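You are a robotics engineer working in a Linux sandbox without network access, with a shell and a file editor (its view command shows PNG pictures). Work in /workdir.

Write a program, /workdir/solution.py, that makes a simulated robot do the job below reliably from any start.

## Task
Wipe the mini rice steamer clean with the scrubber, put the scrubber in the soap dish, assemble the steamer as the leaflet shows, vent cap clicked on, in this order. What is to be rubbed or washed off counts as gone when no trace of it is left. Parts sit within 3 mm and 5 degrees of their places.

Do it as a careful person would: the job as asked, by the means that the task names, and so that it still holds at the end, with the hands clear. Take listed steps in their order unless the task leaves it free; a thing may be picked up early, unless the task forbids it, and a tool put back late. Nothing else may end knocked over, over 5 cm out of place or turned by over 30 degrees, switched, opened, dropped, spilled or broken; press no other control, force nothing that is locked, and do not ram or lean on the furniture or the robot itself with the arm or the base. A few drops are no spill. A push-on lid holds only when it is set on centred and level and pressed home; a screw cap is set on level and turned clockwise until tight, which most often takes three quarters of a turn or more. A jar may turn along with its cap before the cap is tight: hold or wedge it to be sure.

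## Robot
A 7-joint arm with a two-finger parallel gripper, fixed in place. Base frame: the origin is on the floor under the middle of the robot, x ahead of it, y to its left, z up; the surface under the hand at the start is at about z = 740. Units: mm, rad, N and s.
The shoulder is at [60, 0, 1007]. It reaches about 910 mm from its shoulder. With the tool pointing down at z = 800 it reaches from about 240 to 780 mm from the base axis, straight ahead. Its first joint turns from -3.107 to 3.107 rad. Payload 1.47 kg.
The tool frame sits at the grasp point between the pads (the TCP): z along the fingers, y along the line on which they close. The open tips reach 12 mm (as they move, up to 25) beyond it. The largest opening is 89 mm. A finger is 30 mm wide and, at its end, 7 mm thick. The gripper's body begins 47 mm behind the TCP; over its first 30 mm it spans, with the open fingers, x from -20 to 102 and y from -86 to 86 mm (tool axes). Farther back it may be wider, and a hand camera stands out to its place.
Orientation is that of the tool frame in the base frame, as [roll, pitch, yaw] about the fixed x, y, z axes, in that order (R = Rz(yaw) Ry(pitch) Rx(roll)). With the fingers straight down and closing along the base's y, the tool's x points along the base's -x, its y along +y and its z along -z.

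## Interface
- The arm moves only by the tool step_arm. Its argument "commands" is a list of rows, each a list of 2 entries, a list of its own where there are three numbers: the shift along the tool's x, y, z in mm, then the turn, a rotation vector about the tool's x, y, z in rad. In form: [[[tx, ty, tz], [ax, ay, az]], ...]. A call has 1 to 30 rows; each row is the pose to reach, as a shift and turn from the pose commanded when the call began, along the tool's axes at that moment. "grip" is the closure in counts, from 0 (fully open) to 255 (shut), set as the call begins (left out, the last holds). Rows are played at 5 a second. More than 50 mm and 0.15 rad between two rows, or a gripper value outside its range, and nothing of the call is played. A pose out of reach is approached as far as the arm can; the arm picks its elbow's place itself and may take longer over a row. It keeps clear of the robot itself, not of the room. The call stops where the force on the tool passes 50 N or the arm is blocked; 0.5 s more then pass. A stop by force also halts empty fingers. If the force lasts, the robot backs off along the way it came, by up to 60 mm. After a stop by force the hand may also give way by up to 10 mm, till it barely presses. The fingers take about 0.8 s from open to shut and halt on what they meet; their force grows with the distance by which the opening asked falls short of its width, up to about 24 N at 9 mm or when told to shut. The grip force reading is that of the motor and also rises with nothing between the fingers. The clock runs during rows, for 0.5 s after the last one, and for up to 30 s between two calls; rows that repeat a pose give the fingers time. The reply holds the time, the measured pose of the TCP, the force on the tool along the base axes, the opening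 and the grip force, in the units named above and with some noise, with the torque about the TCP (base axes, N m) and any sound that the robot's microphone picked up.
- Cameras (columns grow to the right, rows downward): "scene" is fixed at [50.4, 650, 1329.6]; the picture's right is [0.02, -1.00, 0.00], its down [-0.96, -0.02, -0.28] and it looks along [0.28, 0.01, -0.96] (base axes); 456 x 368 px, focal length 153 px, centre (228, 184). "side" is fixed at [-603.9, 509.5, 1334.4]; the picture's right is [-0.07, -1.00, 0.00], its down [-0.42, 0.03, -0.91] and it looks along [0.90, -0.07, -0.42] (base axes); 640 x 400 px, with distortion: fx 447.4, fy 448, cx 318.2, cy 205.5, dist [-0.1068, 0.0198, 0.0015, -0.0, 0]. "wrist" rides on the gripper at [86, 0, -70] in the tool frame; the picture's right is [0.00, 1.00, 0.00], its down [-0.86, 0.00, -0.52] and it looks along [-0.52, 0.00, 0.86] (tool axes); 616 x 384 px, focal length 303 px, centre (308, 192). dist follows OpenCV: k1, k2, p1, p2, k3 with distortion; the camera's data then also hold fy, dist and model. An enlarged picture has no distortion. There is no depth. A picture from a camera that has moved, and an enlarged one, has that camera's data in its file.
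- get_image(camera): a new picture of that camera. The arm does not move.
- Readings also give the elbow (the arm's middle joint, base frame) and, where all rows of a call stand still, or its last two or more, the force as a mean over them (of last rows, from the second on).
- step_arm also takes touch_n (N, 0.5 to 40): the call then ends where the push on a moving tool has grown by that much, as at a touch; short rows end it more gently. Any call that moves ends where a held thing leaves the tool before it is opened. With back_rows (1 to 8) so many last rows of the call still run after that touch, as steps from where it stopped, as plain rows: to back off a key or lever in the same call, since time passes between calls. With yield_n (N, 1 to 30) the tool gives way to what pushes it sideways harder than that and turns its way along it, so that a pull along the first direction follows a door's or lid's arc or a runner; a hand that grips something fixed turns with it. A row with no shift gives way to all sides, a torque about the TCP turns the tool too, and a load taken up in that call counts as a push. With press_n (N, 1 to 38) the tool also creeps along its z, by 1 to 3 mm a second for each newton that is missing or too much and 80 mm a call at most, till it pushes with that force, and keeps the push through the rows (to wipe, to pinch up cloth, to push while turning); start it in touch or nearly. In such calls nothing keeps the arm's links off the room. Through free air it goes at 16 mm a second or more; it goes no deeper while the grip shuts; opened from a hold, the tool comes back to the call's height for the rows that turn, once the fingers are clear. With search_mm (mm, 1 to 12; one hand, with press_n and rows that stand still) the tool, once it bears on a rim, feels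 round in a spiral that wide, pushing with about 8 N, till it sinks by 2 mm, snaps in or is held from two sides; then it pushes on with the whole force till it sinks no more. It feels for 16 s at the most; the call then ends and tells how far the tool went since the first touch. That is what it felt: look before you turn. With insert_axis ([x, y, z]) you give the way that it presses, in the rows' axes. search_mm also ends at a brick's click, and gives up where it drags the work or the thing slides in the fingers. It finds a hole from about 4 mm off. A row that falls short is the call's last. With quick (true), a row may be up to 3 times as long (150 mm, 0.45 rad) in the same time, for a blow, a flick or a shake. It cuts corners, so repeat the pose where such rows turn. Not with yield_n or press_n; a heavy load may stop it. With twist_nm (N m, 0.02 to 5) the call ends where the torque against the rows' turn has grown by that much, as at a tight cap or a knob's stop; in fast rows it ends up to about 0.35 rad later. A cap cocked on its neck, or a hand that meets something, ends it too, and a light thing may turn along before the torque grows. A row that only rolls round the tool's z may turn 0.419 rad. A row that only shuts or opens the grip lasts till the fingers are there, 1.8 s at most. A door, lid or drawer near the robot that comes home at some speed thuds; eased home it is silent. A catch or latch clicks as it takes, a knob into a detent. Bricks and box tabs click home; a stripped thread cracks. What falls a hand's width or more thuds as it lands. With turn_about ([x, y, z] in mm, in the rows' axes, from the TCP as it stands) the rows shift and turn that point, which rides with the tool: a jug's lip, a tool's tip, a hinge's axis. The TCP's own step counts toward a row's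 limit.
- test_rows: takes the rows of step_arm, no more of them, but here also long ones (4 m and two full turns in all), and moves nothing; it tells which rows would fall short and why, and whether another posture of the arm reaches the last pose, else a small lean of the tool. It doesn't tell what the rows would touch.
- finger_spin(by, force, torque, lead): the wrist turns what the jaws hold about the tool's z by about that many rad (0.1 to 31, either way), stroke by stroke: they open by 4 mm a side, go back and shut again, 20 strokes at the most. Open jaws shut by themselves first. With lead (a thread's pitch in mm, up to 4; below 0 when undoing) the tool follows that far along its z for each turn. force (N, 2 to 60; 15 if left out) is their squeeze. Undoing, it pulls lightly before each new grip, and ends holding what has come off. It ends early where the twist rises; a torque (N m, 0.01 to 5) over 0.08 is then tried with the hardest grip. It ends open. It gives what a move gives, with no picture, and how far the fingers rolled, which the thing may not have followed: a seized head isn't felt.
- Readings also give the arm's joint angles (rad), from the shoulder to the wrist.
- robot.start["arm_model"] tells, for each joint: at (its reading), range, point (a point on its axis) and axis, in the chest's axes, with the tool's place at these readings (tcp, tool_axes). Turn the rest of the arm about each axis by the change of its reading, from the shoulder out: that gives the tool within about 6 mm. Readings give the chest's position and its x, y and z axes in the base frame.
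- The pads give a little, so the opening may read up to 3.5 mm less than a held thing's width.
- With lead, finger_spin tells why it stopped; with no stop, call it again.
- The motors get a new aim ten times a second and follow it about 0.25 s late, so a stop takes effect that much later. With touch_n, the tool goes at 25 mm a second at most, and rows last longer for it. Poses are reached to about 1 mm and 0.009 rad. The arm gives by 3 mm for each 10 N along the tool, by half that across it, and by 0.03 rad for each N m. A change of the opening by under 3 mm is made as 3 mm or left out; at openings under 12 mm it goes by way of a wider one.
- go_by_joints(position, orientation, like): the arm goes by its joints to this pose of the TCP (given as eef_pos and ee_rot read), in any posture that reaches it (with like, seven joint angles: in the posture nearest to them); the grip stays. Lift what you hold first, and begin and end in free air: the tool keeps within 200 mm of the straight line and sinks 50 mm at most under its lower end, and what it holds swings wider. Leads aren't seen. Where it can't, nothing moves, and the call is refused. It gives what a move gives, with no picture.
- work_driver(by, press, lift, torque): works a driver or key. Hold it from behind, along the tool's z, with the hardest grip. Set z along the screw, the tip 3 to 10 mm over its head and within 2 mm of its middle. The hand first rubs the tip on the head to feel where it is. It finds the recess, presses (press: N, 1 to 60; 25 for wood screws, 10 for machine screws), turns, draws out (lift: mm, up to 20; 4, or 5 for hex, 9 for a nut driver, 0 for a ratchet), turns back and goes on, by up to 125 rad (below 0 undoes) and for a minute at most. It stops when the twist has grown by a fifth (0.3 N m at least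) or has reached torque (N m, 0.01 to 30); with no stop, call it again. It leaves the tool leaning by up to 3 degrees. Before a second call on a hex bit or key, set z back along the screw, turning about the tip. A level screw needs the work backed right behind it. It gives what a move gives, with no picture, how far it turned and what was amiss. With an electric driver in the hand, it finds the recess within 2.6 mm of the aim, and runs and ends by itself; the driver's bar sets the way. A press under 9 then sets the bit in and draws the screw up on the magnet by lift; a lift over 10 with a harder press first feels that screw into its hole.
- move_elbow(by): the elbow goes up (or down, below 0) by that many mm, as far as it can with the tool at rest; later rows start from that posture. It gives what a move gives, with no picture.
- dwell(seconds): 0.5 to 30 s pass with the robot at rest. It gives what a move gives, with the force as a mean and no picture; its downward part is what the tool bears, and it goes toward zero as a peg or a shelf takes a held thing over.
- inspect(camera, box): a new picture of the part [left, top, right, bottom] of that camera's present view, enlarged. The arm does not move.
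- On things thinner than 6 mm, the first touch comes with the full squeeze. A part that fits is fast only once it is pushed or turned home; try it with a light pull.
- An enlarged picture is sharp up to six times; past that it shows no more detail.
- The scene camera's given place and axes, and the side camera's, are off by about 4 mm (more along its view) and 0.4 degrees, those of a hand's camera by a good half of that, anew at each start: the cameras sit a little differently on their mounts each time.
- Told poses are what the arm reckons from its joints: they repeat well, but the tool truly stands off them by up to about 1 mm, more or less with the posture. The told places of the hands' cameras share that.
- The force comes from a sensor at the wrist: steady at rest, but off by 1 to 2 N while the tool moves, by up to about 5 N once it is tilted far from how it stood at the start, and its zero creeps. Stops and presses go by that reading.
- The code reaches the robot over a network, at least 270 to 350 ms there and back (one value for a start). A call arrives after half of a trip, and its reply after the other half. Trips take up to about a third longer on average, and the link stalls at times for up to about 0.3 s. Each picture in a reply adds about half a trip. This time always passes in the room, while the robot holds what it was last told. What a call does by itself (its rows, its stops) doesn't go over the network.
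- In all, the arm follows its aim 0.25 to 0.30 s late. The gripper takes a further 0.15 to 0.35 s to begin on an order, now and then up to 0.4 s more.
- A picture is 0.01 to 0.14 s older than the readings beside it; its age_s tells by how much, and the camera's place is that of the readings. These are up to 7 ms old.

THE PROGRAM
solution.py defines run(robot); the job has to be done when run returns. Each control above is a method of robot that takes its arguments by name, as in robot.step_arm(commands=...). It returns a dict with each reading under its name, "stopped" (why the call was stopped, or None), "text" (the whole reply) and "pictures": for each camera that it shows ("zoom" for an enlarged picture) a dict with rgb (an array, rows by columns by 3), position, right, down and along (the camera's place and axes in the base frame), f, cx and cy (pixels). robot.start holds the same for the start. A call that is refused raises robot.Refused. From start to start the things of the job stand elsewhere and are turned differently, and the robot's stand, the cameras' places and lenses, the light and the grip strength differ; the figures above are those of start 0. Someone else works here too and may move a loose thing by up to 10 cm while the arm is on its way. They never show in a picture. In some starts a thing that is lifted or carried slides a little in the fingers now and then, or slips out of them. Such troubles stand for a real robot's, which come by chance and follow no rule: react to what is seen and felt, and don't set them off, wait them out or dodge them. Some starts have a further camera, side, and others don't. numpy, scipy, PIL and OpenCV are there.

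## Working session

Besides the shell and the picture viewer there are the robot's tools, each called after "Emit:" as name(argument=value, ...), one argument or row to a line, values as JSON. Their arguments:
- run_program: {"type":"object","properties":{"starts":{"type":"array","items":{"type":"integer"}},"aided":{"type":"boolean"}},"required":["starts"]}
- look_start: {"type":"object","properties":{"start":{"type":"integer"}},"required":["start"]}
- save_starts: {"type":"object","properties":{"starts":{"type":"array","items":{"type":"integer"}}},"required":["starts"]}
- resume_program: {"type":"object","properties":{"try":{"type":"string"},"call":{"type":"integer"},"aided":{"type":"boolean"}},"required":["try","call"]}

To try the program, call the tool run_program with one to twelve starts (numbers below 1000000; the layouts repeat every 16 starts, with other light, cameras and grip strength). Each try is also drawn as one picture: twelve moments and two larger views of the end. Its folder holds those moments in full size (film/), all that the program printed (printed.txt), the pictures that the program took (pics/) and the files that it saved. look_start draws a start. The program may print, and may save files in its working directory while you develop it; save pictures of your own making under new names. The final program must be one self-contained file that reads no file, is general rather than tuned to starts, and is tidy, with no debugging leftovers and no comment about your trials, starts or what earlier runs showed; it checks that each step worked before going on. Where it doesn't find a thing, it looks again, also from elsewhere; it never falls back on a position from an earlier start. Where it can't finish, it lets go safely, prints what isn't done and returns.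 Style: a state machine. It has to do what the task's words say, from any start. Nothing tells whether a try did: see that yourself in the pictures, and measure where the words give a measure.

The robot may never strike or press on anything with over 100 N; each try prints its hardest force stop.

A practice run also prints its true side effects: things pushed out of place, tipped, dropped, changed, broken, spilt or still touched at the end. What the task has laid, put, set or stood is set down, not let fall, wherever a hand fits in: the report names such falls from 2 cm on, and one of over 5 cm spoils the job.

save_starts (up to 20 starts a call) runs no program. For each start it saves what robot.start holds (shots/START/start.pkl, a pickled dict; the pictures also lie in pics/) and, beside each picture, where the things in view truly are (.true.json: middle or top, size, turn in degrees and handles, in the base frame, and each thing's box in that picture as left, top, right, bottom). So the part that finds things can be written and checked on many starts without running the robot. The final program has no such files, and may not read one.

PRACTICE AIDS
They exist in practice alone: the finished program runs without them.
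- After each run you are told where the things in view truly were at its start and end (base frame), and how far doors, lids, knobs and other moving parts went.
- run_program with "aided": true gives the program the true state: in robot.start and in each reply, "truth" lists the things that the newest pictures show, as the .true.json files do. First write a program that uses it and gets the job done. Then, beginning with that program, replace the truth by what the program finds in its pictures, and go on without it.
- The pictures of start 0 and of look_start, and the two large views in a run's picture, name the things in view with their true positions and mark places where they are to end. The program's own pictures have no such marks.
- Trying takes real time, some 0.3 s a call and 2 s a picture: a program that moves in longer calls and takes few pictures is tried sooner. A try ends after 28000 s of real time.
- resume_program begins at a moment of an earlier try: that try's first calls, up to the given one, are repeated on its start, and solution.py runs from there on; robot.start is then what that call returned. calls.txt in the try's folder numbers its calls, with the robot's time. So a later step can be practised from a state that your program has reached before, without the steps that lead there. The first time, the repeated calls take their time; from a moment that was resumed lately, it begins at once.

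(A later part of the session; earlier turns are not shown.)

```bash
cd /workdir && cat src/60_job.py dev/logged.py dev/hooks.py
```

```text
# ---------------------------------------------------------------------------------------
# The job, as a state machine
# ---------------------------------------------------------------------------------------

class State(enum.Enum):
    """Each state is carried out by the Job's method of that name, which gives the next one."""
    SURVEY = 'survey'
    CHOOSE = 'choose'
    SEARCH = 'search'
    PICK = 'pick'
    WIPE = 'wipe'
    REGRIP = 'regrip'
    PLACE = 'place'
    PUSH = 'push'
    CHECK = 'check'
    RECOVER = 'recover'
    GIVE_UP = 'give_up'
    DONE = 'done'


SHAPES = [STEAMER, LID, POT, BASKET, RING, DISH, SCRUBBER, PADDLE, HOLDER, CUP, CAP, VALVE]
STRAIGHT_DOWN = 0.54  # the lean of the hand at which its camera looks straight down
MOST_FAILURES = 6     # for each part


def tray_points(picture, chain, z):
    """The middle between the two trays and the middle of each, as a fixed camera shows them."""
    view = View(picture, camera_pose(picture))
    rows, columns = np.nonzero(view.rgb[..., 2] > 1.5 * view.rgb[..., 0] + 5)
    points = view.on_plane(np.c_[columns, rows], z)
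    reach = np.linalg.norm((points - chain.shoulder)[:, :2], axis=1)
    points = points[(reach > 200) & (reach < 900) & (points[:, 0] > -150)]
    if len(points) < 200:
        return [chain.shoulder * [1, 1, 0] + 500 * level(azimuth) + UP * z for azimuth in (0.4, 1.1, -0.3)]
    offsets = points - points.mean(axis=0)
    side = offsets @ np.linalg.svd(offsets, full_matrices=False)[2][0] > 0
    ends = [points[side].mean(axis=0), points[~side].mean(axis=0)]
    return [(ends[0] + ends[1]) / 2, *ends]


class Job:
    def __init__(self, robot):
        self.robot, self.arm = robot, Arm(robot)
        self.camera, self.world = Camera(robot, self.arm), World(self.arm.chain)
        self.lookouts = tray_points(robot.start['pictures']['scene'], self.arm.chain, self.world.table_z)
        self.part = None       # the part that is being dealt with
        self.held = None       # its pose in the tool's frame, while it is in the hand
        self.origin = None     # its pose before it was picked up
        self.pauses = None     # the free places for a change of grip, where it needs one
        self.last_seen = {}    # where the things that have gone missing were
        self.clean = False
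        self.failures = collections.Counter()

    def run(self):
        state = State.SURVEY
        while state is not State.DONE:
            try:
                state = getattr(self, state.value)()
            except (Trouble, self.robot.Refused) as trouble:
                print(f'{state.value} ({self.part.shape.name if self.part else "start"}): {trouble}')
                self.failures[self.part] += 1
                state = State.RECOVER if self.failures[self.part] <= MOST_FAILURES else State.GIVE_UP

    # ----- getting about

    def perch(self, tool):
        """The nearest pose from which the hand and its load pass over everything."""
        points = [hand(round(self.arm.gap)).points]
        if self.held is not None:
            points.append(apply(self.held, self.part.shape.points))
        lowest = apply(tool, np.vstack(points))[:, 2].min()
        tool = raised(tool, max(0, self.world.top() + 35 - lowest))
        chain = self.arm.chain
        inward = -level(chain.azimuth(tool[:3, 3]))
        while chain.radius(tool[:3, 3]) > 380 and (chain.radius(tool[:3, 3]) > 620
                                                   or chain.posture(tool, 0.15) is None):
            tool = shifted(tool, 20 * inward)
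        return tool

    def rise(self):
        """Straight up as far as the arm reaches, and on to the perch."""
        start, perch = self.arm.tool, self.perch(self.arm.tool)
        height = perch[2, 3] - start[2, 3]
        while height > 5 and self.arm.chain.posture(raised(start, height), 0.02) is None:
            height -= 10
        if height > 5:
            self.arm.move(raised(start, height), 20)
        if distance(self.arm.tool, perch) > 8:
            self.arm.move(perch)

    def go_to(self, tool):
        if np.linalg.norm((tool - self.arm.tool)[:2, 3]) > 30 or angle_between(tool, self.arm.tool) > 0.25:
            self.rise()
            self.arm.swing_to(self.perch(tool))
        if distance(self.arm.tool, tool) > 2 or angle_between(tool, self.arm.tool) > 0.01:
            self.arm.move(tool)

    def go_look(self, point, away, ways):
        """Points the camera at a point in the first of the ways (yaw, lean) that is in reach."""
        for turn, lean in ways:
            tool = self.camera.aim(point, away, self.arm.chain.azimuth(point) + turn, lean)
            if self.arm.chain.posture(tool, 0.08) is not None:
                self.go_to(tool)
                return True
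        return False

    # ----- finding things

    def look_for(self, shapes, points):
        """Looks down on one point after another till the shapes have been found."""
        for point in points:
            missing = [shape for shape in shapes if shape not in self.world.poses]
            if missing and self.go_look(point, 420, [(0, STRAIGHT_DOWN), (0, 0.27), (0, 0)]):
                view = self.camera.wide(self.world.others(), balance=True)
                for shape in missing:
                    fits = [found for found in detect(shape, np.eye(4), view, self.world.table_z + 2)
                            if self.world.clearance(shape, found.pose) > -4]
                    if fits:
                        self.world.poses[shape] = max(fits, key=lambda found: found.share).pose
                        view.screens.append((shape, self.world.poses[shape]))
        return all(shape in self.world.poses for shape in shapes)

    def further_lookouts(self):
        outward = level(self.arm.chain.azimuth(self.lookouts[0]))
        return [point + outward * by for by in (-130, 130) for point in self.lookouts]

    def calibrate(self):
        """Looks at the steamer from several sides, to place both it and the camera."""
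        guess, views = self.world.poses.pop(STEAMER), []
        for way in (-1.57, STRAIGHT_DOWN), (-1.75, 0), (1.75, 0), (0, STRAIGHT_DOWN):
            if self.go_look(apply(guess, UP * DECK_Z), 230, [way]):
                views.append(self.camera.wide())
        if len(views) > 2:
            guess = fit_resting(STEAMER, guess, views[-1], 8).pose
            found = self.camera.calibrate(STEAMER, guess, views)
            if found.good():
                self.world.poses[STEAMER], self.world.table_z = found.pose, found.pose[2, 3]
                return
        raise Trouble('the steamer does not show clearly')

    def lose(self, shape, why):
        self.last_seen[shape] = self.world.poses.pop(shape)[:3, 3]
        raise Trouble(f'the {shape.name} {why}')

    def picture_of(self, shape, where, margin):
        screens = self.world.others(shape)
        if self.held is not None and shape is not self.part.shape:
            screens.append((self.part.shape, self.arm.tool @ self.held))
        return self.camera.close_up(apply(where, shape.points), margin, screens)

    def measure_held(self):
        """Finds how the part sits in the fingers now."""
        self.arm.rest()
        part, tool = self.part, self.arm.tool
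        view = self.picture_of(part.shape, tool @ self.held, 12)
        pivot = tool @ pose(apply(self.held, part.pinch))
        sag = 0.15 if part.pinch[1] else 0.02
        found = fit(part.shape, tool @ self.held, [view], (4, 0.5, 4, sag, 0.1, 0.02), 6, pivot)
        if not found.good(0.5):
            raise Trouble('it does not show clearly in the hand')
        self.held = inverse(tool) @ found.pose

    def measure_base(self, shape, spread):
        """Finds again the thing that is to take the part."""
        guess = self.world.poses[shape]
        found = fit(shape, guess, [self.picture_of(shape, guess, 10)],
                    (spread, spread, 0.4, 0, 0, spread / 100 if shape.symmetry else 0), 2 * spread)
        if found.good(0.5):
            self.world.update(shape, found.pose)

    # ----- handling

    def grips(self):
        return abs(self.arm.gap - self.part.width) < 6

    def lower(self, goal, force):
        """Lowers the held part till it touches; tells how far over the goal that is."""
        self.arm.slide(raised(goal, -5) @ inverse(self.held), 3, touch_n=force)
        return (self.arm.tool @ self.held - goal)[2, 3]

    def let_go(self):
        self.world.poses[self.part.shape] = self.arm.tool @ self.held
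        self.held = None
        self.arm.set_gap(self.part.width + 12)

    def carry_on(self):
        """The state that comes next for the part in the hand."""
        if self.part.shape is SCRUBBER and not self.clean:
            return State.WIPE
        return State.REGRIP if self.pauses else State.PLACE

    # ----- the states

    def survey(self):
        if not self.look_for([STEAMER], self.lookouts + self.further_lookouts()):
            raise Trouble('the steamer is not to be seen')
        self.calibrate()
        self.look_for(SHAPES, self.lookouts + self.further_lookouts())
        self.world.note_area()
        return State.CHOOSE

    def choose(self):
        to_do = [part for part in PARTS if part not in self.world.placed]
        if not to_do:
            self.rise()
            print('The steamer is clean and assembled.')
            return State.DONE
        self.part = to_do[0]
        known = self.part.shape in self.world.poses and self.part.base in self.world.poses
        return State.PICK if known else State.SEARCH

    def search(self):
        wanted = [shape for shape in (self.part.shape, self.part.base) if shape not in self.world.poses]
        points = [self.last_seen[shape] for shape in wanted if shape in self.last_seen]
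        self.arm.set_gap(Arm.OPEN)
        if not self.look_for(wanted, points + self.lookouts + self.further_lookouts()):
            raise Trouble('not to be seen')
        return State.PICK

    def pick(self):
        part, arm, world = self.part, self.arm, self.world
        shape, where = part.shape, world.poses[part.shape]
        self.pauses = None
        cost, tool = world.best_grasp(part, where, world.best_seat)
        if cost > 8:
            self.pauses = world.pauses(part)
            cost, tool = world.best_grasp(part, where, functools.partial(world.best_pause, pauses=self.pauses))
        if cost == np.inf:
            self.lose(shape, 'cannot be taken where it is')
        grasp = inverse(where) @ tool
        over = apply(where, shape.points)[:, 2].max() + 12 - apply(tool, hand(round(part.opening)).points)[:, 2].min()

        arm.set_gap(part.opening)
        self.go_to(raised(tool, 100))
        far = self.picture_of(shape, where, 20)
        first = fit(shape, where, [far], (6, 6, 2.5, 0, 0, 0.1 * bool(shape.symmetry)), 6)
        if not first.good(0.6):
            self.lose(shape, 'is no longer where it was')
        arm.move(raised(first.pose @ grasp, over))
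        near = self.picture_of(shape, first.pose, 10)
        spread = (2, 2, 1.5, 0, 0, 0.03 * bool(shape.symmetry))
        second = fit(shape, first.pose, [near], spread, 3)
        if not second.good(0.55):
            self.lose(shape, 'is no longer where it was')
        if distance(first.pose, second.pose) < 3:
            second = fit(shape, second.pose, [far, near], spread, 1.5)
        world.poses[shape] = self.origin = where = second.pose

        tool = where @ grasp
        arm.align(raised(tool, over))
        if not arm.slide(tool, 4, touch_n=5):
            if distance(arm.tool, tool) > 3:
                self.lose(shape, 'is in the way of the fingers')
            arm.move(raised(arm.tool, 1.5))
        arm.set_gap(0)
        if not self.grips():
            self.lose(shape, 'is not between the fingers')
        self.held = inverse(arm.tool) @ world.poses.pop(shape)
        if shape.radius > 70 and shape is not PADDLE:
            world.vacated.append((where[:3, 3], shape.radius))
        arm.move(raised(arm.tool, 30), 10)
        self.rise()
        return self.carry_on()

    def wipe(self):
        self.clean = True
        return State.PLACE

    def regrip(self):
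        cost, goal = self.world.best_pause(self.part, self.held, self.pauses)
        if cost == np.inf:
            raise Trouble('there is no free place to set it down')
        self.go_to(raised(goal, 60) @ inverse(self.held))
        self.measure_held()
        self.arm.move(raised(goal, 10) @ inverse(self.held))
        if self.lower(goal, 3) > 4:
            raise Trouble('something is in the way')
        self.let_go()
        self.world.poses[self.part.shape] = goal
        return State.PICK

    def place(self):
        part, arm, world = self.part, self.arm, self.world
        cost, seat = world.best_seat(part, self.held)
        if cost == np.inf:
            raise Trouble('its place is out of reach')

        def over_seat(height):
            return raised(world.poses[part.base] @ seat, height) @ inverse(self.held)

        self.go_to(over_seat(part.entry + 25))
        self.measure_base(part.base, 2.5)
        self.measure_held()
        arm.move(over_seat(part.entry + 6), 10)
        self.measure_held()
        self.measure_base(part.base, 0.7)
        arm.align(over_seat(part.entry + 6))
        short = self.lower(world.poses[part.base] @ seat, 4)
        print(f'{part.shape.name}: short by {short:.1f}')
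        if short > part.drop + 6:
            raise Trouble('it meets something on the way in')
        self.let_go()
        return State.PUSH if part.push else State.CHECK

    def push(self):
        part, arm = self.part, self.arm
        top = apply(self.world.poses[part.shape], UP * part.shape.height)
        tool = tool_pose(top + UP * fingertip(0), lean_and_yaw(arm.tool)[1])
        arm.move(raised(arm.tool, 25))
        arm.set_gap(12)
        arm.align(raised(tool, 6))
        arm.slide(raised(tool, -22), 1.5, touch_n=part.push)
        return State.CHECK

    def check(self):
        part, world = self.part, self.world
        guess = world.poses[part.shape]
        seat = min((world.poses[part.base] @ seat for seat in world.seats(part)),
                   key=lambda seat: angle_between(seat, guess))
        self.arm.move(raised(self.arm.tool, 55))
        found = fit(part.shape, seat, [self.picture_of(part.shape, seat, 10)], (3, 3, 3, 0.05, 0.05, 0.05), 4)
        print(f'{part.shape.name}: {(inverse(world.poses[part.base]) @ found.pose)[:3, 3]}',
              np.degrees(turn_of(inverse(seat) @ found.pose)), found.share)
        world.poses[part.shape] = shifted(seat, (found.pose - seat)[:3, 3])
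        world.placed.append(part)
        return State.CHOOSE

    def recover(self):
        if self.held is not None and not self.grips():
            self.last_seen[self.part.shape] = (self.arm.tool @ self.held)[:3, 3] * [1, 1, 0] + UP * self.world.table_z
            self.held = None
        if self.held is None and self.part is not None:
            self.arm.set_gap(max(self.arm.gap, self.part.width + 12))
        self.rise()
        if self.held is not None:
            return self.carry_on()
        return State.SURVEY if self.world.area is None else State.CHOOSE

    def give_up(self):
        print('Not done:', ', '.join(part.shape.name for part in PARTS if part not in self.world.placed))
        return State.DONE


def run(robot):
    Job(robot).run()
np.set_printoptions(precision=2,suppress=True,linewidth=200)
LOG=open('log.txt','w',buffering=1)
def log(*a): print(*a,file=LOG)
class Logged:
    def __init__(s,r): s._r=r; s.start=r.start; s.Refused=r.Refused; s.n=0; s.truth={}; s.pics=0
    def __getattr__(s,name):
        f=getattr(s._r,name)
        def call(**k):
            o={a:(len(b) if a=='commands' else b) for a,b in k.items() if a not in('position','orientation','like')}
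            try: r=f(**k)
            except s.Refused as e: log('  REFUSED',name,o,e,k.get('position'),k.get('like')); raise
            s.n+=1
            for t in r.get('truth') or []: s.truth[t['name']]=t
            if 'eef_pos' in r:
                extra=[l for l in r['text'].split('\n') if l.split(':')[0] not in ('time','eef_pos','ee_rot','force','torque','finger_gap','grip_force','joint angles','elbow','chest position','chest axes') and l.strip()]
                log('  %d %.0fs'%(s.n,r['time']),name,o,r['eef_pos'],'F',r['force'],'gap',r['finger_gap'],'gf',r['grip_force'],('q %s'%np.array(r['joint angles']) if name=='go_by_joints' or r['stopped'] else ''),'STOP' if r['stopped'] else '',' | '.join(extra)[:330])
            else: log('  %d'%s.n,name,o)
            return r
        return call
import pickle, os, sys, traceback
os.makedirs('ov',exist_ok=True)
def overlay(v,items,txt=''):
    im=np.clip(v.rgb[...,::-1],0,255).astype(np.uint8).copy()
    for shape,where in items:
        p,q,n,ok=match(shape,where,v,0.8)
        if len(p):
            r=np.abs(misses(v,where,p,q,n))
            for u,o,e in zip(v.project(apply(where,p))[0],ok,r):
                cv2.circle(im,tuple(np.round(u*16).astype(int).tolist()),20,(0,255,0) if o and e<.6 else (255,0,255),-1,cv2.LINE_AA,4)
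    cv2.putText(im,txt,(3,30),0,.5,(0,255,255),1); return im
_fit=fit; ROBOT=None; NF=[0]
def fit(shape,guess,views,spread,reach,pivot=None):
    f=_fit(shape,guess,views,spread,reach,pivot)
    who=sys._getframe(1).f_code.co_name
    if who not in ('fit_resting','<listcomp>'):
        NF[0]+=1; d=inverse(guess)@f.pose; B=np.eye(4) if pivot is None else pivot
        name='%03d_%s_%s'%(NF[0],who,shape.name.split()[-1])
        log('FIT',name,'share %.2f n %d'%(f.share,f.count),'at',f.pose[:3,3],'yaw %.1f tilt %.1f'%(np.degrees(yaw_of(f.pose)),np.degrees(tilt_of(f.pose))),'d',B[:3,:3].T@(f.pose-guess)[:3,3],np.degrees(B[:3,:3].T@guess[:3,:3]@turn_of(d)))
        cv2.imwrite('ov/'+name+'.png',overlay(views[-1],[(shape,f.pose)],'%.2f'%f.share))
        v=views[-1]
        pickle.dump(dict(rgb=np.clip(v.rgb,0,255).astype(np.uint8),f=v.focal,c=v.centre,cam=v.camera,screens=[(s.name,w) for s,w in v.screens],shape=shape.name,guess=guess,pose=f.pose,spread=spread,reach=reach,pivot=pivot,gap=JOB.arm.gap,tool=JOB.arm.tool),open('ov/'+name+'.pkl','wb'))
    return f
for _s in State:
    if _s is State.DONE: continue
    def _w(f,name):
        def g(self):
            log('==',name,self.part.shape.name if self.part else '','call',self.robot.n)
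            try: r=f(self)
            except Exception as e: log('!!',repr(e)); raise
            if name=='survey':
                for s,w in self.world.poses.items(): log('   ',s.name,w[:3,3],np.degrees(yaw_of(w)).round(1))
            if name=='check' and self.robot.truth: log('TRUTH',[(k[-6:],t.get('centre'),t.get('yaw'),t.get('tilt'),t.get('foot_top_z')) for k,t in self.robot.truth.items() if k.split()[-1]==self.part.shape.name.split()[-1] or k=='mini rice steamer'])
            return r
        return g
    setattr(Job,_s.value,_w(getattr(Job,_s.value),_s.value))
def run(robot):
    global JOB
    JOB=Job(Logged(robot)); JOB.run()
```

```bash
cd /workdir && ls runs | tail -5; grep -n -v "^  [0-9]" runs/011_start1/log.txt | cut -c1-220 | head -120; ls runs/011_start1/ov | tr '\n' ' '
```

```text
008_start6
009_start13
009_start6
010_start6
011_start1
1:== survey  call 0
21:FIT 001_calibrate_steamer share 0.93 n 836 at [469.39  68.53 740.73] yaw -90.3 tilt 0.0 d [-0. -0. -0.] [0. 0. 0.]
31:    steamer [469.39  68.53 740.73] -90.3
32:    pot [322.27 321.21 744.2 ] 0.0
33:    sealing ring [ 511.17 -196.51  744.62] 0.0
34:    soap dish [278.76  96.26 742.93] 52.4
35:    drip cup [286.31 -36.88 739.57] 32.8
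36:    vent cap [ 373.19 -171.99  744.93] 0.0
37:    valve [367.74 461.18 740.53] 0.0
38:    basket [ 331.8  -294.1   745.88] 0.0
39:    paddle [ 512.65 -338.65  745.73] 0.1
40:    lid [502.53 395.8  745.45] 22.9
41:    scrubber [550.14 252.55 742.07] 0.0
42:    paddle holder [288.86 462.66 744.2 ] -20.3
43:== choose  call 28
44:== pick scrubber call 28
49:FIT 002_pick_scrubber share 0.97 n 105 at [549.81 253.38 744.5 ] yaw 0.0 tilt 0.0 d [-0.33  0.83  2.43] [0. 0. 0.]
53:FIT 003_pick_scrubber share 0.98 n 112 at [549.5  253.68 744.83] yaw 0.0 tilt 0.0 d [-0.31  0.3   0.33] [0. 0. 0.]
54:FIT 004_pick_scrubber share 0.98 n 217 at [549.66 253.59 744.94] yaw 0.0 tilt 0.0 d [ 0.16 -0.09  0.11] [0. 0. 0.]
65:== wipe scrubber call 45
66:== place scrubber call 45
71:FIT 005_measure_base_dish share 0.82 n 79 at [277.7   95.9  742.36] yaw 52.5 tilt 0.0 d [-1.06 -0.36 -0.57] [0.   0.   0.14]
73:FIT 006_measure_held_scrubber share 0.92 n 91 at [279.43  96.51 782.04] yaw 37.3 tilt 0.3 d [-0.2  -0.04  1.  ] [-0.03  0.18 -0.13]
77:FIT 007_measure_held_scrubber share 0.86 n 91 at [277.18  95.68 762.62] yaw 37.9 tilt 0.4 d [-0.09  0.04  0.03] [-0.02 -0.02 -0.1 ]
79:FIT 008_measure_base_dish share 1.00 n 88 at [277.73  95.88 741.19] yaw 52.4 tilt 0.0 d [ 0.03 -0.02 -1.16] [ 0.    0.   -0.12]
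88:== check scrubber call 62
92:FIT 009_check_scrubber share 1.00 n 90 at [278.6   96.14 745.35] yaw 37.2 tilt 0.1 d [0.88 0.26 0.15] [ 0.02 -0.11 -0.19]
93:TRUTH [('rubber', [278.0, 95.0, 809.0], 122.0, 0, [744.0, 874.0]), ('teamer', [470.0, 65.0, 812.0], -90.0, 0, [740.0, 884.0])]
94:== choose scrubber call 65
95:== pick pot call 65
102:FIT 010_pick_pot share 0.96 n 193 at [322.02 321.57 744.37] yaw 0.0 tilt 0.0 d [-0.25  0.36  0.16] [0. 0. 0.]
106:FIT 011_pick_pot share 0.10 n 141 at [323.13 322.79 743.52] yaw 0.0 tilt 0.0 d [ 1.11  1.22 -0.84] [0. 0. 0.]
107:!! Trouble('the pot is no longer where it was')
108:== recover pot call 74
111:== choose pot call 76
112:== search pot call 76
120:== pick pot call 83
126:FIT 012_pick_pot share 0.97 n 193 at [332.5  350.37 744.17] yaw 0.0 tilt 0.0 d [-0.69  0.35  0.02] [0. 0. 0.]
130:FIT 013_pick_pot share 0.95 n 140 at [331.58 350.27 744.01] yaw 0.0 tilt 0.0 d [-0.91 -0.1  -0.16] [0. 0. 0.]
131:FIT 014_pick_pot share 0.95 n 333 at [331.75 350.19 744.  ] yaw 0.0 tilt 0.0 d [ 0.16 -0.08 -0.01] [0. 0. 0.]
142:== place pot call 101
147:FIT 015_measure_base_steamer share 0.89 n 91 at [469.67  68.38 740.44] yaw -90.3 tilt 0.0 d [ 0.28 -0.15 -0.3 ] [ 0.    0.   -0.03]
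149:FIT 016_measure_held_pot share 0.63 n 82 at [462.71  67.97 894.06] yaw -31.3 tilt 4.9 d [-6.73 -1.27 -1.82] [ 0.36 -4.76  0.67]
153:FIT 017_measure_held_pot share 0.63 n 91 at [476.97  64.69 868.14] yaw -29.7 tilt 5.1 d [4.8  5.74 5.24] [-3.58  3.4  -0.59]
155:FIT 018_measure_base_steamer share 0.90 n 78 at [469.23  68.43 740.47] yaw -90.3 tilt 0.0 d [-0.44  0.05  0.03] [0.   0.   0.06]
164:== check pot call 118
168:FIT 019_check_pot share 0.96 n 185 at [469.64  68.23 786.26] yaw -30.7 tilt 0.2 d [ 0.41 -0.2   0.58] [ 0.19 -0.12 -0.43]
169:TRUTH [('teamer', [470.0, 65.0, 812.0], -90.0, 0, [740.0, 884.0]), ('er pot', [469.0, 68.0, 829.0], 53.0, 0, [786.0, 873.0])]
170:== choose pot call 121
171:== pick basket call 121
178:FIT 020_pick_basket share 0.92 n 203 at [ 330.62 -293.92  744.22] yaw 0.0 tilt 0.0 d [-1.18  0.18 -1.66] [0. 0. 0.]
182:FIT 021_pick_basket share 0.94 n 173 at [ 330.63 -293.76  744.09] yaw 0.0 tilt 0.0 d [ 0.01  0.16 -0.14] [0. 0. 0.]
183:FIT 022_pick_basket share 0.93 n 376 at [ 330.62 -293.83  744.12] yaw 0.0 tilt 0.0 d [-0.01 -0.07  0.04] [0. 0. 0.]
194:== place basket call 140
199:FIT 023_measure_base_pot share 1.00 n 21 at [468.69  68.38 786.3 ] yaw -30.3 tilt 0.0 d [-0.96  0.16  0.04] [0. 0. 0.]
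201:FIT 024_measure_held_basket share 0.99 n 135 at [470.43  67.07 904.61] yaw 59.7 tilt 0.6 d [ 0.05  0.02 -7.18] [-0.11  0.15  0.07]
205:FIT 025_measure_held_basket share 0.99 n 135 at [469.6   68.42 878.8 ] yaw 59.6 tilt 0.1 d [-0.01  0.   -0.  ] [ 0.02 -0.02  0.04]
207:FIT 026_measure_base_pot share 1.00 n 20 at [468.72  68.5  786.33] yaw -30.3 tilt 0.0 d [-0.92  0.27  0.08] [0. 0. 0.]
210:== check basket call 151
214:FIT 027_check_basket share 0.97 n 162 at [470.36  68.53 841.02] yaw 59.5 tilt 0.2 d [0.72 0.3  0.26] [-0.19 -0.04 -0.23]
215:TRUTH [('teamer', [470.0, 65.0, 812.0], -90.0, 0, [740.0, 884.0]), ('basket', [470.0, 68.0, 858.0], 149.0, 0, [841.0, 876.0])]
216:== choose basket call 154
217:== pick sealing ring call 154
224:FIT 028_pick_ring share 1.00 n 203 at [ 511.49 -198.35  744.06] yaw 0.0 tilt 0.0 d [ 0.32 -1.84 -0.55] [0. 0. 0.]
228:FIT 029_pick_ring share 1.00 n 124 at [ 511.05 -197.97  743.43] yaw 0.0 tilt 0.0 d [-0.44  0.37 -0.63] [0. 0. 0.]
229:FIT 030_pick_ring share 0.95 n 326 at [ 511.44 -198.23  743.94] yaw 0.0 tilt 0.0 d [ 0.4  -0.25  0.52] [0. 0. 0.]
240:== place sealing ring call 173
245:FIT 031_measure_base_steamer share 0.90 n 78 at [469.24  68.27 740.26] yaw -90.3 tilt 0.0 d [ 0.02 -0.16 -0.21] [ 0.    0.   -0.09]
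247:FIT 032_measure_held_ring share 0.89 n 79 at [468.58  68.13 899.14] yaw 29.5 tilt 0.5 d [-0.34  0.38  1.22] [-0.36  0.23  0.28]
251:FIT 033_measure_held_ring share 0.87 n 79 at [469.23  68.38 881.74] yaw 29.5 tilt 0.3 d [-0.01  0.    0.02] [-0.02 -0.05 -0.02]
253:FIT 034_measure_base_steamer share 0.91 n 64 at [469.03  68.34 740.01] yaw -90.4 tilt 0.0 d [-0.22  0.07 -0.25] [ 0.    0.   -0.02]
260:== check sealing ring call 188
264:FIT 035_check_ring share 0.98 n 130 at [469.19  67.27 861.74] yaw 29.6 tilt 0.2 d [ 0.16 -1.07  1.24] [-0.03 -0.18 -0.04]
265:TRUTH [('teamer', [470.0, 65.0, 812.0], -90.0, 0, [740.0, 884.0]), ('g ring', [469.0, 67.0, 870.0], 120.0, 0, [862.0, 878.0])]
266:== choose sealing ring call 191
267:== pick lid call 191
273:FIT 036_pick_lid share 0.97 n 136 at [502.18 395.21 744.33] yaw 23.1 tilt 0.0 d [-0.34 -0.58 -1.12] [0.   0.   0.14]
277:FIT 037_pick_lid share 0.93 n 114 at [501.82 395.34 743.9 ] yaw 23.6 tilt 0.0 d [-0.36  0.12 -0.43] [0.   0.   0.57]
278:FIT 038_pick_lid share 0.95 n 249 at [502.14 395.29 744.1 ] yaw 23.6 tilt 0.0 d [ 0.32 -0.04  0.2 ] [ 0.  0. -0.]
289:== place lid call 209
294:FIT 039_measure_base_steamer share 0.00 n 0 at [469.03  68.34 740.01] yaw -90.4 tilt 0.0 d [0. 0. 0.] [0. 0. 0.]
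296:FIT 040_measure_held_lid share 0.39 n 109 at [473.19  65.95 906.15] yaw -89.3 tilt 3.6 d [ 2.   -3.35 -0.23] [ 3.46  0.75 -0.78]
297:!! Trouble('it does not show clearly in the hand')
298:== recover lid call 214
300:== place lid call 215
304:FIT 041_measure_base_steamer share 0.00 n 0 at [469.03  68.34 740.01] yaw -90.4 tilt 0.0 d [0. 0. 0.] [0. 0. 0.]
306:FIT 042_measure_held_lid share 0.40 n 108 at [472.04  65.79 906.2 ] yaw -90.1 tilt 3.5 d [ 2.05 -3.2  -0.5 ] [ 3.36  0.89 -0.45]
307:!! Trouble('it does not show clearly in the hand')
308:== recover lid call 219
310:== place lid call 220
314:FIT 043_measure_base_steamer share 0.00 n 0 at [469.03  68.34 740.01] yaw -90.4 tilt 0.0 d [0. 0. 0.] [0. 0. 0.]
316:FIT 044_measure_held_lid share 0.42 n 105 at [473.01  66.91 906.1 ] yaw -90.5 tilt 4.0 d [ 1.35 -3.35 -1.07] [ 3.25  2.39 -0.17]
317:!! Trouble('it does not show clearly in the hand')
318:== recover lid call 224
320:== place lid call 225
324:FIT 045_measure_base_steamer share 0.00 n 0 at [469.03  68.34 740.01] yaw -90.4 tilt 0.0 d [0. 0. 0.] [0. 0. 0.]
326:FIT 046_measure_held_lid share 0.40 n 109 at [472.4   66.7  906.07] yaw -89.7 tilt 3.6 d [ 2.05 -3.29 -0.2 ] [ 3.53  1.09 -0.41]
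327:!! Trouble('it does not show clearly in the hand')
328:== recover lid call 229
330:== place lid call 230
334:FIT 047_measure_base_steamer share 0.00 n 0 at [469.03  68.34 740.01] yaw -90.4 tilt 0.0 d [0. 0. 0.] [0. 0. 0.]
336:FIT 048_measure_held_lid share 0.38 n 109 at [471.32  66.34 904.85] yaw -89.9 tilt 3.5 d [ 2.11 -3.23 -0.18] [ 3.52  0.89 -0.67]
337:!! Trouble('it does not show clearly in the hand')
338:== recover lid call 234
340:== place lid call 235
344:FIT 049_measure_base_steamer share 0.00 n 0 at [469.03  68.34 740.01] yaw -90.4 tilt 0.0 d [0. 0. 0.] [0. 0. 0.]
346:FIT 050_measure_held_lid share 0.39 n 108 at [472.85  66.41 905.4 ] yaw -90.1 tilt 3.6 d [ 1.82 -3.28 -0.37] [3.29 1.08 0.  ]
347:!! Trouble('it does not show clearly in the hand')
348:== recover lid call 239
350:== place lid call 240
354:FIT 051_measure_base_steamer share 0.00 n 0 at [469.03  68.34 740.01] yaw -90.4 tilt 0.0 d [0. 0. 0.] [0. 0. 0.]
356:FIT 052_measure_held_lid share 0.44 n 108 at [472.76  66.67 904.73] yaw -90.4 tilt 4.0 d [ 1.75 -3.4  -0.3 ] [ 3.49  1.65 -0.22]
357:!! Trouble('it does not show clearly in the hand')
358:== give_up lid call 244
001_calibrate_steamer.pkl 001_calibrate_steamer.png 002_pick_scrubber.pkl 002_pick_scrubber.png 003_pick_scrubber.pkl 003_pick_scrubber.png 004_pick_scrubber.pkl 004_pick_scrubber.png 005_measure_base_dish.pkl 005_measure_base_dish.png 006_measure_held_scrubber.pkl 006_measure_held_scrubber.png 007_measure_held_scrubber.pkl 007_measure_held_scrubber.png 008_measure_base_dish.pkl 008_measure_base_dish.png 009_check_scrubber.pkl 009_check_scrubber.png 010_pick_pot.pkl 010_pick_pot.png 011_pick_pot.pkl 011_pick_pot.png 012_pick_pot.pkl 012_pick_pot.png 013_pick_pot.pkl 013_pick_pot.png 014_pick_pot.pkl 014_pick_pot.png 015_measure_base_steamer.pkl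 015_measure_base_steamer.png 016_measure_held_pot.pkl 016_measure_held_pot.png 017_measure_held_pot.pkl 017_measure_held_pot.png 018_measure_base_steamer.pkl 018_measure_base_steamer.png 019_check_pot.pkl 019_check_pot.png 020_pick_basket.pkl 020_pick_basket.png 021_pick_basket.pkl 021_pick_basket.png 022_pick_basket.pkl 022_pick_basket.png 023_measure_base_pot.pkl 023_measure_base_pot.png 024_measure_held_basket.pkl 024_measure_held_basket.png 025_measure_held_basket.pkl 025_measure_held_basket.png 026_measure_base_pot.pkl 026_measure_base_pot.png 027_check_basket.pkl 027_check_basket.png 028_pick_ring.pkl 028_pick_ring.png 029_pick_ring.pkl 029_pick_ring.png 030_pick_ring.pkl 030_pick_ring.png 031_measure_base_steamer.pkl 031_measure_base_steamer.png 032_measure_held_ring.pkl 032_measure_held_ring.png 033_measure_held_ring.pkl 033_measure_held_ring.png 034_measure_base_steamer.pkl 034_measure_base_steamer.png 035_check_ring.pkl 035_check_ring.png 036_pick_lid.pkl 036_pick_lid.png 037_pick_lid.pkl 037_pick_lid.png 038_pick_lid.pkl 038_pick_lid.png 039_measure_base_steamer.pkl 039_measure_base_steamer.png 040_measure_held_lid.pkl 040_measure_held_lid.png 041_measure_base_steamer.pkl 041_measure_base_steamer.png 042_measure_held_lid.pkl 042_measure_held_lid.png 043_measure_base_steamer.pkl 043_measure_base_steamer.png 044_measure_held_lid.pkl 044_measure_held_lid.png 045_measure_base_steamer.pkl 045_measure_base_steamer.png 046_measure_held_lid.pkl 046_measure_held_lid.png 047_measure_base_steamer.pkl 047_measure_base_steamer.png 048_measure_held_lid.pkl 048_measure_held_lid.png 049_measure_base_steamer.pkl 049_measure_base_steamer.png 050_measure_held_lid.pkl 050_measure_held_lid.png 051_measure_base_steamer.pkl 051_measure_base_steamer.png 052_measure_held_lid.pkl 052_measure_held_lid.png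 
```

```bash
cd /workdir && cat dev/vt.py dev/mont.py dev/c1.py dev/p1.py
```

```text
import glob,pickle,os,time,sys
for f in sorted(glob.glob('/workdir/src/[1-9]*.py')): exec(compile(open(f).read(),f,'exec'))
np.set_printoptions(precision=2,suppress=True,linewidth=180)
X0=pose((85.7,0,-70.7),(0,-np.arcsin(.517),0))@pose(turn=(0,0,PI/2))
X1=X0@pose([0.99,-0.88,1.4],np.array([2.59,-3.85,-4.5])*1e-3)
def load(f,X=X1,wb=True):
    d=pickle.load(open(f,'rb')); T=np.eye(4); T[:3,:3]=d['R']; T[:3,3]=d['p']
    v=View(d,T@X,white_balance(d['rgb']) if wb else 1.0); v.raw=d['rgb']; v.name=os.path.basename(f)[:-4]; v.tool=T; return v
def overlay(v,items,txt=''):
    im=v.raw[...,::-1].copy()
    for shape,where in items:
        p,q,n,ok=match(shape,where,v,0.8)
        if len(p):
            r=np.abs(misses(v,where,p,q,n))
            for u,o,e in zip(v.project(apply(where,p))[0],ok,r):
                cv2.circle(im,tuple(np.round(u*16).astype(int)),20,(0,255,0) if o and e<.5 else (255,0,255),-1,cv2.LINE_AA,4)
    cv2.putText(im,getattr(v,'name','')+' '+txt,(3,14),0,.5,(0,255,255),1)
    c=np.zeros((384,616,3),np.uint8); c[:im.shape[0],:im.shape[1]]=im[:384,:616]; return c
def sheet(ims,out='/workdir/v/a.png',cols=3,sc=1):
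    ims=list(ims)
    while len(ims)%cols: ims.append(ims[0]*0)
    M=np.vstack([np.hstack(ims[i:i+cols]) for i in range(0,len(ims),cols)])
    cv2.imwrite(out,M if sc==1 else cv2.resize(M,None,fx=sc,fy=sc,interpolation=cv2.INTER_AREA))
import sys,cv2,numpy as np,os
# usage: mont.py out cols [rot] files...
out=sys.argv[1]; cols=int(sys.argv[2]); fs=sys.argv[3:]
rot=False; sc=1.0
if fs[0]=='rot': rot=True; fs=fs[1:]
if fs[0].startswith('s='): sc=float(fs[0][2:]); fs=fs[1:]
ims=[]
for f in fs:
    im=cv2.imread(f)
    if rot: im=im[::-1,::-1].copy()
    if sc!=1: im=cv2.resize(im,None,fx=sc,fy=sc,interpolation=cv2.INTER_AREA if sc<1 else cv2.INTER_CUBIC)
    cv2.putText(im,os.path.basename(f)[:-4],(3,14),0,0.5,(0,255,255),1); ims.append(im)
H=max(i.shape[0] for i in ims); W=max(i.shape[1] for i in ims)
rows=(len(ims)+cols-1)//cols
M=np.zeros((rows*H,cols*W,3),np.uint8)
for k,im in enumerate(ims): M[k//cols*H:k//cols*H+im.shape[0],k%cols*W:k%cols*W+im.shape[1]]=im
cv2.imwrite(out,M)
exec(open('/workdir/dev/vt.py').read())
NAMES={'scrubber':SCRUBBER,'mini rice steamer':STEAMER,'wand dish':DISH,'mini steamer pot':POT,'steam basket':BASKET,'sealing ring':RING,'mini steamer lid':LID,'steam valve':VALVE,'drip cup':CUP,'paddle holder':HOLDER,'mini rice paddle':PADDLE,'vent cap':CAP}
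def truth_poses(L):
    out={}
    for t in L:
        s=NAMES.get(t['name'])
        if s is None: continue
        y=np.radians(t['yaw']); c=np.array(t.get('centre',t.get('top')),float); c[2]=t['foot_top_z'][0]-(.4 if t['foot_top_z'][0]>742 else 0) if 'foot_top_z' in t else 740
        if s is PADDLE: y-=np.radians(38.4)
        T=upright(c,y)
        if s is STEAMER: T=T@pose((-3,-1.5,0))
        if s is LID: T=T@pose((0,-6.6,0))
        out[s]=T
    return out
def start_truth(n):
    L=[]
    for f in glob.glob(f'/workdir/shots/{n%16}/pics/*.true.json'): L+=__import__('json').load(open(f))['things']
    return truth_poses(L)
RUNS={int(d.split('start')[1]):d for d in sorted(glob.glob('/workdir/runs/00[789]_*')) if os.path.exists(d+'/survey2.pkl')}
def surveys(n):
    vs=[load(f,X0) for f in sorted(glob.glob(RUNS[n]+'/survey*.pkl'))]
    for v in vs: v.screens=[(hand(89,False),v.tool)]
    return vs
exec(open('/workdir/dev/c1.py').read())
for n in map(int,sys.argv[1:]):
    ch=Chain(pickle.load(open(f'/workdir/shots/{n}/start.pkl','rb'))); W=World(ch); W.poses=start_truth(n); out=[]; W.note_area()
    for p in PARTS:
        t=time.time(); wh=W.poses[p.shape]; c,T=W.best_grasp(p,wh,W.best_seat); txt=''
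        if T is None or c>7:
            c0=c; PS=W.pauses(p); c,T=W.best_grasp(p,wh,lambda a,b:W.best_pause(a,b,PS))
            if T is None: out.append(p.shape.name+' FAIL'); continue
            txt='[%.1f pause l%d]'%(c0,np.degrees(lean_of(T))); wh=W.best_pause(p,inverse(T)@wh,PS)[1]; c,T=W.best_grasp(p,wh,W.best_seat)
        H=inverse(T)@wh; c2,seat=W.best_seat(p,H); G=W.poses[p.base]@seat
        out.append('%s%s %.1f/%.1f l%d q%d/%d t%.0f'%(p.shape.name[-6:],txt,c-c2,c2,np.degrees(lean_of(T)),np.degrees(ch.posture(T)[6]),np.degrees(ch.posture(G@inverse(H))[6]),time.time()-t))
        W.vacated.append((W.poses[p.shape][:3,3],p.shape.radius if p.shape.symmetry==0 or p.shape is LID else 0)); W.poses[p.shape]=G; W.placed.append(p)
    print(n,'; '.join(out),flush=True)
```

```bash
cd /workdir && rm -f v/a.png; O=runs/011_start1/ov; python dev/mont.py v/a.png 3 $O/010_pick_pot.png $O/011_pick_pot.png $O/016_measure_held_pot.png $O/017_measure_held_pot.png $O/037_pick_lid.png $O/040_measure_held_lid.png; sed -n 95,163p runs/011_start1/log.txt | cut -c1-200
```

```text
== pick pot call 65
  66 133s step_arm {'commands': 4, 'grip': 168} [278.4, 96.8, 918.4] F [0.0, 0.6, -0.2] gap 30.4 gf 0.1   mean force: [0.0, 0.53, -0.2] | joints allow a turn about the tool's z of: [2.967, -3.142]
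  67 134s step_arm {'commands': 2} [277.7, 96.8, 950.7] F [0.2, 0.5, -0.3] gap 30.4 gf 0.1   joints allow a turn about the tool's z of: [2.618, -3.316]
  68 137s step_arm {'commands': 8} [370.5, 273.5, 951.3] F [-0.1, 0.3, -0.1] gap 30.4 gf 0.0   joints allow a turn about the tool's z of: [3.142, -2.967]
  69 138s step_arm {'commands': 1} [370.8, 272.0, 945.5] F [0.1, 0.7, -0.1] gap 30.4 gf 0.1   joints allow a turn about the tool's z of: [3.142, -2.967]
  70 139s dwell {'seconds': 0.5} [370.7, 272.0, 945.7] F [0.0, 0.5, -0.1] gap 30.4 gf 0.1   mean force: [0.08, 0.56, -0.04]
  71 inspect {'camera': 'wrist', 'box': [53, 0, 343, 268]}
FIT 010_pick_pot share 0.96 n 193 at [322.02 321.57 744.37] yaw 0.0 tilt 0.0 d [-0.25  0.36  0.16] [0. 0. 0.]
  72 141s step_arm {'commands': 3} [370.1, 273.2, 867.2] F [0.0, 0.5, -0.1] gap 30.4 gf 0.1   joints allow a turn about the tool's z of: [3.142, -2.967]
  73 143s dwell {'seconds': 0.5} [370.0, 273.2, 867.6] F [0.1, 0.6, 0.0] gap 30.4 gf 0.0   mean force: [0.11, 0.56, -0.04]
  74 get_image {'camera': 'wrist'}
FIT 011_pick_pot share 0.10 n 141 at [323.13 322.79 743.52] yaw 0.0 tilt 0.0 d [ 1.11  1.22 -0.84] [0. 0. 0.]
!! Trouble('the pot is no longer where it was')
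== recover pot call 74
  75 145s step_arm {'commands': 4, 'grip': 168} [370.0, 273.2, 867.6] F [0.0, 0.6, 0.1] gap 30.4 gf 0.0   mean force: [0.09, 0.58, -0.02] | joints allow a turn about the tool's z of: [3.142, -2.967]
  76 147s step_arm {'commands': 5} [370.9, 272.9, 950.3] F [0.1, 0.5, -0.5] gap 30.4 gf 0.0   joints allow a turn about the tool's z of: [3.142, -2.967]
== choose pot call 76
== search pot call 76
  77 149s step_arm {'commands': 4, 'grip': 0} [370.7, 273.2, 950.1] F [0.1, 0.5, -0.1] gap 88.5 gf 0.0   mean force: [0.11, 0.41, -0.18] | joints allow a turn about the tool's z of: [3.142, -2.967]
  78 152s step_arm {'commands': 8} [298.9, 291.6, 1060.3] F [0.5, 0.1, -0.1] gap 88.5 gf 0.1   joints allow a turn about the tool's z of: [2.443, -3.84]
  79 153s dwell {'seconds': 0.5} [299.1, 291.7, 1060.3] F [0.7, 0.3, -0.2] gap 88.5 gf 0.1   mean force: [0.64, 0.25, -0.12]
  80 get_image {'camera': 'wrist'}
  81 156s step_arm {'commands': 7} [346.4, 81.0, 1054.1] F [0.5, 0.2, -0.4] gap 88.5 gf 0.0   joints allow a turn about the tool's z of: [1.571, -4.014]
  82 157s dwell {'seconds': 0.5} [346.3, 80.8, 1055.0] F [0.6, 0.2, -0.3] gap 88.5 gf 0.0   mean force: [0.61, 0.31, -0.31]
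  83 get_image {'camera': 'wrist'}
== pick pot call 83
  84 161s step_arm {'commands': 4, 'grip': 168} [346.3, 80.8, 1055.0] F [0.6, 0.4, -0.3] gap 30.4 gf 0.1   mean force: [0.57, 0.34, -0.32] | joints allow a turn about the tool's z of: [1.571, -4.014]
  85 165s step_arm {'commands': 12} [382.1, 301.5, 949.0] F [-0.2, 0.6, -0.3] gap 30.4 gf 0.1   joints allow a turn about the tool's z of: [3.142, -2.967]
  86 166s step_arm {'commands': 1} [381.5, 301.6, 947.0] F [0.0, 0.8, -0.2] gap 30.4 gf 0.0   joints allow a turn about the tool's z of: [3.142, -2.967]
  87 167s dwell {'seconds': 0.5} [381.5, 301.7, 947.2] F [-0.1, 0.6, -0.2] gap 30.4 gf 0.1   mean force: [-0.08, 0.67, -0.11]
  88 inspect {'camera': 'wrist', 'box': [59, 0, 345, 266]}
FIT 012_pick_pot share 0.97 n 193 at [332.5  350.37 744.17] yaw 0.0 tilt 0.0 d [-0.69  0.35  0.02] [0. 0. 0.]
  89 169s step_arm {'commands': 3} [381.2, 301.5, 866.7] F [0.1, 0.7, -0.1] gap 30.4 gf 0.0   joints allow a turn about the tool's z of: [2.967, -2.967]
  90 171s dwell {'seconds': 0.5} [381.1, 301.5, 866.8] F [0.1, 0.6, -0.3] gap 30.4 gf 0.0   mean force: [0.07, 0.53, -0.25]
  91 get_image {'camera': 'wrist'}
FIT 013_pick_pot share 0.95 n 140 at [331.58 350.27 744.01] yaw 0.0 tilt 0.0 d [-0.91 -0.1  -0.16] [0. 0. 0.]
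FIT 014_pick_pot share 0.95 n 333 at [331.75 350.19 744.  ] yaw 0.0 tilt 0.0 d [ 0.16 -0.08 -0.01] [0. 0. 0.]
  92 172s step_arm {'commands': 1} [380.2, 301.8, 867.8] F [0.0, 0.4, -0.2] gap 30.4 gf 0.1   joints allow a turn about the tool's z of: [2.967, -2.967]
  93 174s dwell {'seconds': 0.5} [380.3, 301.7, 867.8] F [0.0, 0.4, -0.2] gap 30.4 gf 0.2   mean force: [0.04, 0.44, -0.18]
  94 175s step_arm {'commands': 1} [380.7, 302.1, 866.7] F [0.0, 0.6, -0.3] gap 30.4 gf 0.1   joints allow a turn about the tool's z of: [2.967, -2.967]
  95 176s dwell {'seconds': 0.5} [380.6, 301.9, 866.7] F [0.0, 0.6, -0.2] gap 30.4 gf 0.0   mean force: [0.0, 0.56, -0.27]
  96 177s step_arm {'commands': 1} [379.5, 302.4, 866.6] F [0.0, 0.5, -0.2] gap 30.4 gf 0.1   joints allow a turn about the tool's z of: [2.967, -2.967]
  97 178s dwell {'seconds': 0.5} [379.6, 302.5, 866.7] F [-0.1, 0.5, -0.1] gap 30.4 gf 0.2   mean force: [0.03, 0.5, -0.18]
  98 180s step_arm {'commands': 6, 'touch_n': 5} [380.0, 301.0, 846.6] F [-0.2, 0.8, 0.3] gap 30.4 gf 0.0   joints allow a turn about the tool's z of: [2.967, -3.665]
  99 183s step_arm {'commands': 4, 'grip': 255} [379.9, 301.4, 847.0] F [-0.6, 0.6, -0.2] gap 10.5 gf 27.6   mean force: [-0.36, 0.57, -0.1] | joints allow a turn about the tool's z of: [2.967, -3.665
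  100 184s step_arm {'commands': 4} [380.1, 301.4, 876.9] F [-0.2, 0.6, -2.1] gap 10.5 gf 28.1   joints allow a turn about the tool's z of: [2.967, -2.967]
  101 187s step_arm {'commands': 8} [379.9, 300.0, 1029.1] F [0.1, 0.9, -1.9] gap 10.5 gf 28.5   joints allow a turn about the tool's z of: [3.142, -2.967]
== place pot call 101
  102 190s step_arm {'commands': 10} [484.8, 2.7, 1028.2] F [-0.7, 1.4, -1.5] gap 10.5 gf 27.7   joints allow a turn about the tool's z of: [3.316, -2.793]
  103 191s step_arm {'commands': 2} [486.5, 1.4, 994.8] F [-0.3, 0.6, -1.7] gap 10.5 gf 28.4   joints allow a turn about the tool's z of: [3.316, -2.793]
  104 192s dwell {'seconds': 0.5} [486.5, 1.6, 994.9] F [-0.3, 0.6, -1.9] gap 10.5 gf 28.2   mean force: [-0.27, 0.59, -1.87]
  105 inspect {'camera': 'wrist', 'box': [65, 0, 391, 253]}
FIT 015_measure_base_steamer share 0.89 n 91 at [469.67  68.38 740.44] yaw -90.3 tilt 0.0 d [ 0.28 -0.15 -0.3 ] [ 0.    0.   -0.03]
  106 get_image {'camera': 'wrist'}
FIT 016_measure_held_pot share 0.63 n 82 at [462.71  67.97 894.06] yaw -31.3 tilt 4.9 d [-6.73 -1.27 -1.82] [ 0.36 -4.76  0.67]
  107 195s step_arm {'commands': 3} [486.5, 1.5, 974.6] F [-0.2, 0.4, -1.8] gap 10.5 gf 27.9   joints allow a turn about the tool's z of: [3.316, -2.793]
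  108 196s dwell {'seconds': 0.5} [486.6, 1.5, 974.7] F [-0.1, 0.4, -1.8] gap 10.5 gf 27.8   mean force: [-0.03, 0.37, -1.76]
  109 get_image {'camera': 'wrist'}
FIT 017_measure_held_pot share 0.63 n 91 at [476.97  64.69 868.14] yaw -29.7 tilt 5.1 d [4.8  5.74 5.24] [-3.58  3.4  -0.59]
  110 inspect {'camera': 'wrist', 'box': [49, 0, 392, 285]}
FIT 018_measure_base_steamer share 0.90 n 78 at [469.23  68.43 740.47] yaw -90.3 tilt 0.0 d [-0.44  0.05  0.03] [0.   0.   0.06]
  111 199s step_arm {'commands': 1} [485.8, 0.5, 975.5] F [0.0, 0.1, -1.5] gap 10.5 gf 28.0   joints allow a turn about the tool's z of: [3.316, -2.793]
  112 200s dwell {'seconds': 0.5} [486.0, 0.6, 975.3] F [-0.1, 0.4, -2.0] gap 10.5 gf 27.6   mean force: [-0.04, 0.39, -1.93]
  113 201s step_arm {'commands': 1} [486.0, 0.6, 975.3] F [-0.1, 0.4, -2.0] gap 10.5 gf 28.2   joints allow a turn about the tool's z of: [3.316, -2.793]
  114 202s dwell {'seconds': 0.5} [486.0, 0.6, 975.3] F [-0.1, 0.4, -1.9] gap 10.5 gf 27.5   mean force: [-0.06, 0.37, -1.94]
  115 204s step_arm {'commands': 1} [486.9, -0.0, 975.1] F [-0.1, 0.4, -1.8] gap 10.5 gf 28.0   joints allow a turn about the tool's z of: [3.316, -2.793]
  116 205s dwell {'seconds': 0.5} [486.9, -0.0, 975.3] F [0.0, 0.4, -1.9] gap 10.5 gf 27.8   mean force: [-0.1, 0.46, -1.9]
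  117 212s step_arm {'commands': 30, 'touch_n': 4} [486.2, 0.6, 888.5] F [-0.2, 0.6, 0.6] gap 10.5 gf 28.6 q [ 0.05 -0.04 -0.08  2.32  0.08  0.86 -0.34] STOP joints allow a turn about the tool's z of:
  118 214s step_arm {'commands': 4, 'grip': 190} [486.1, 1.0, 888.4] F [-0.3, 2.2, -0.2] gap 22.2 gf 0.1   mean force: [-0.28, 1.6, -0.07] | joints allow a turn about the tool's z of: [3.316, -2.618]
```

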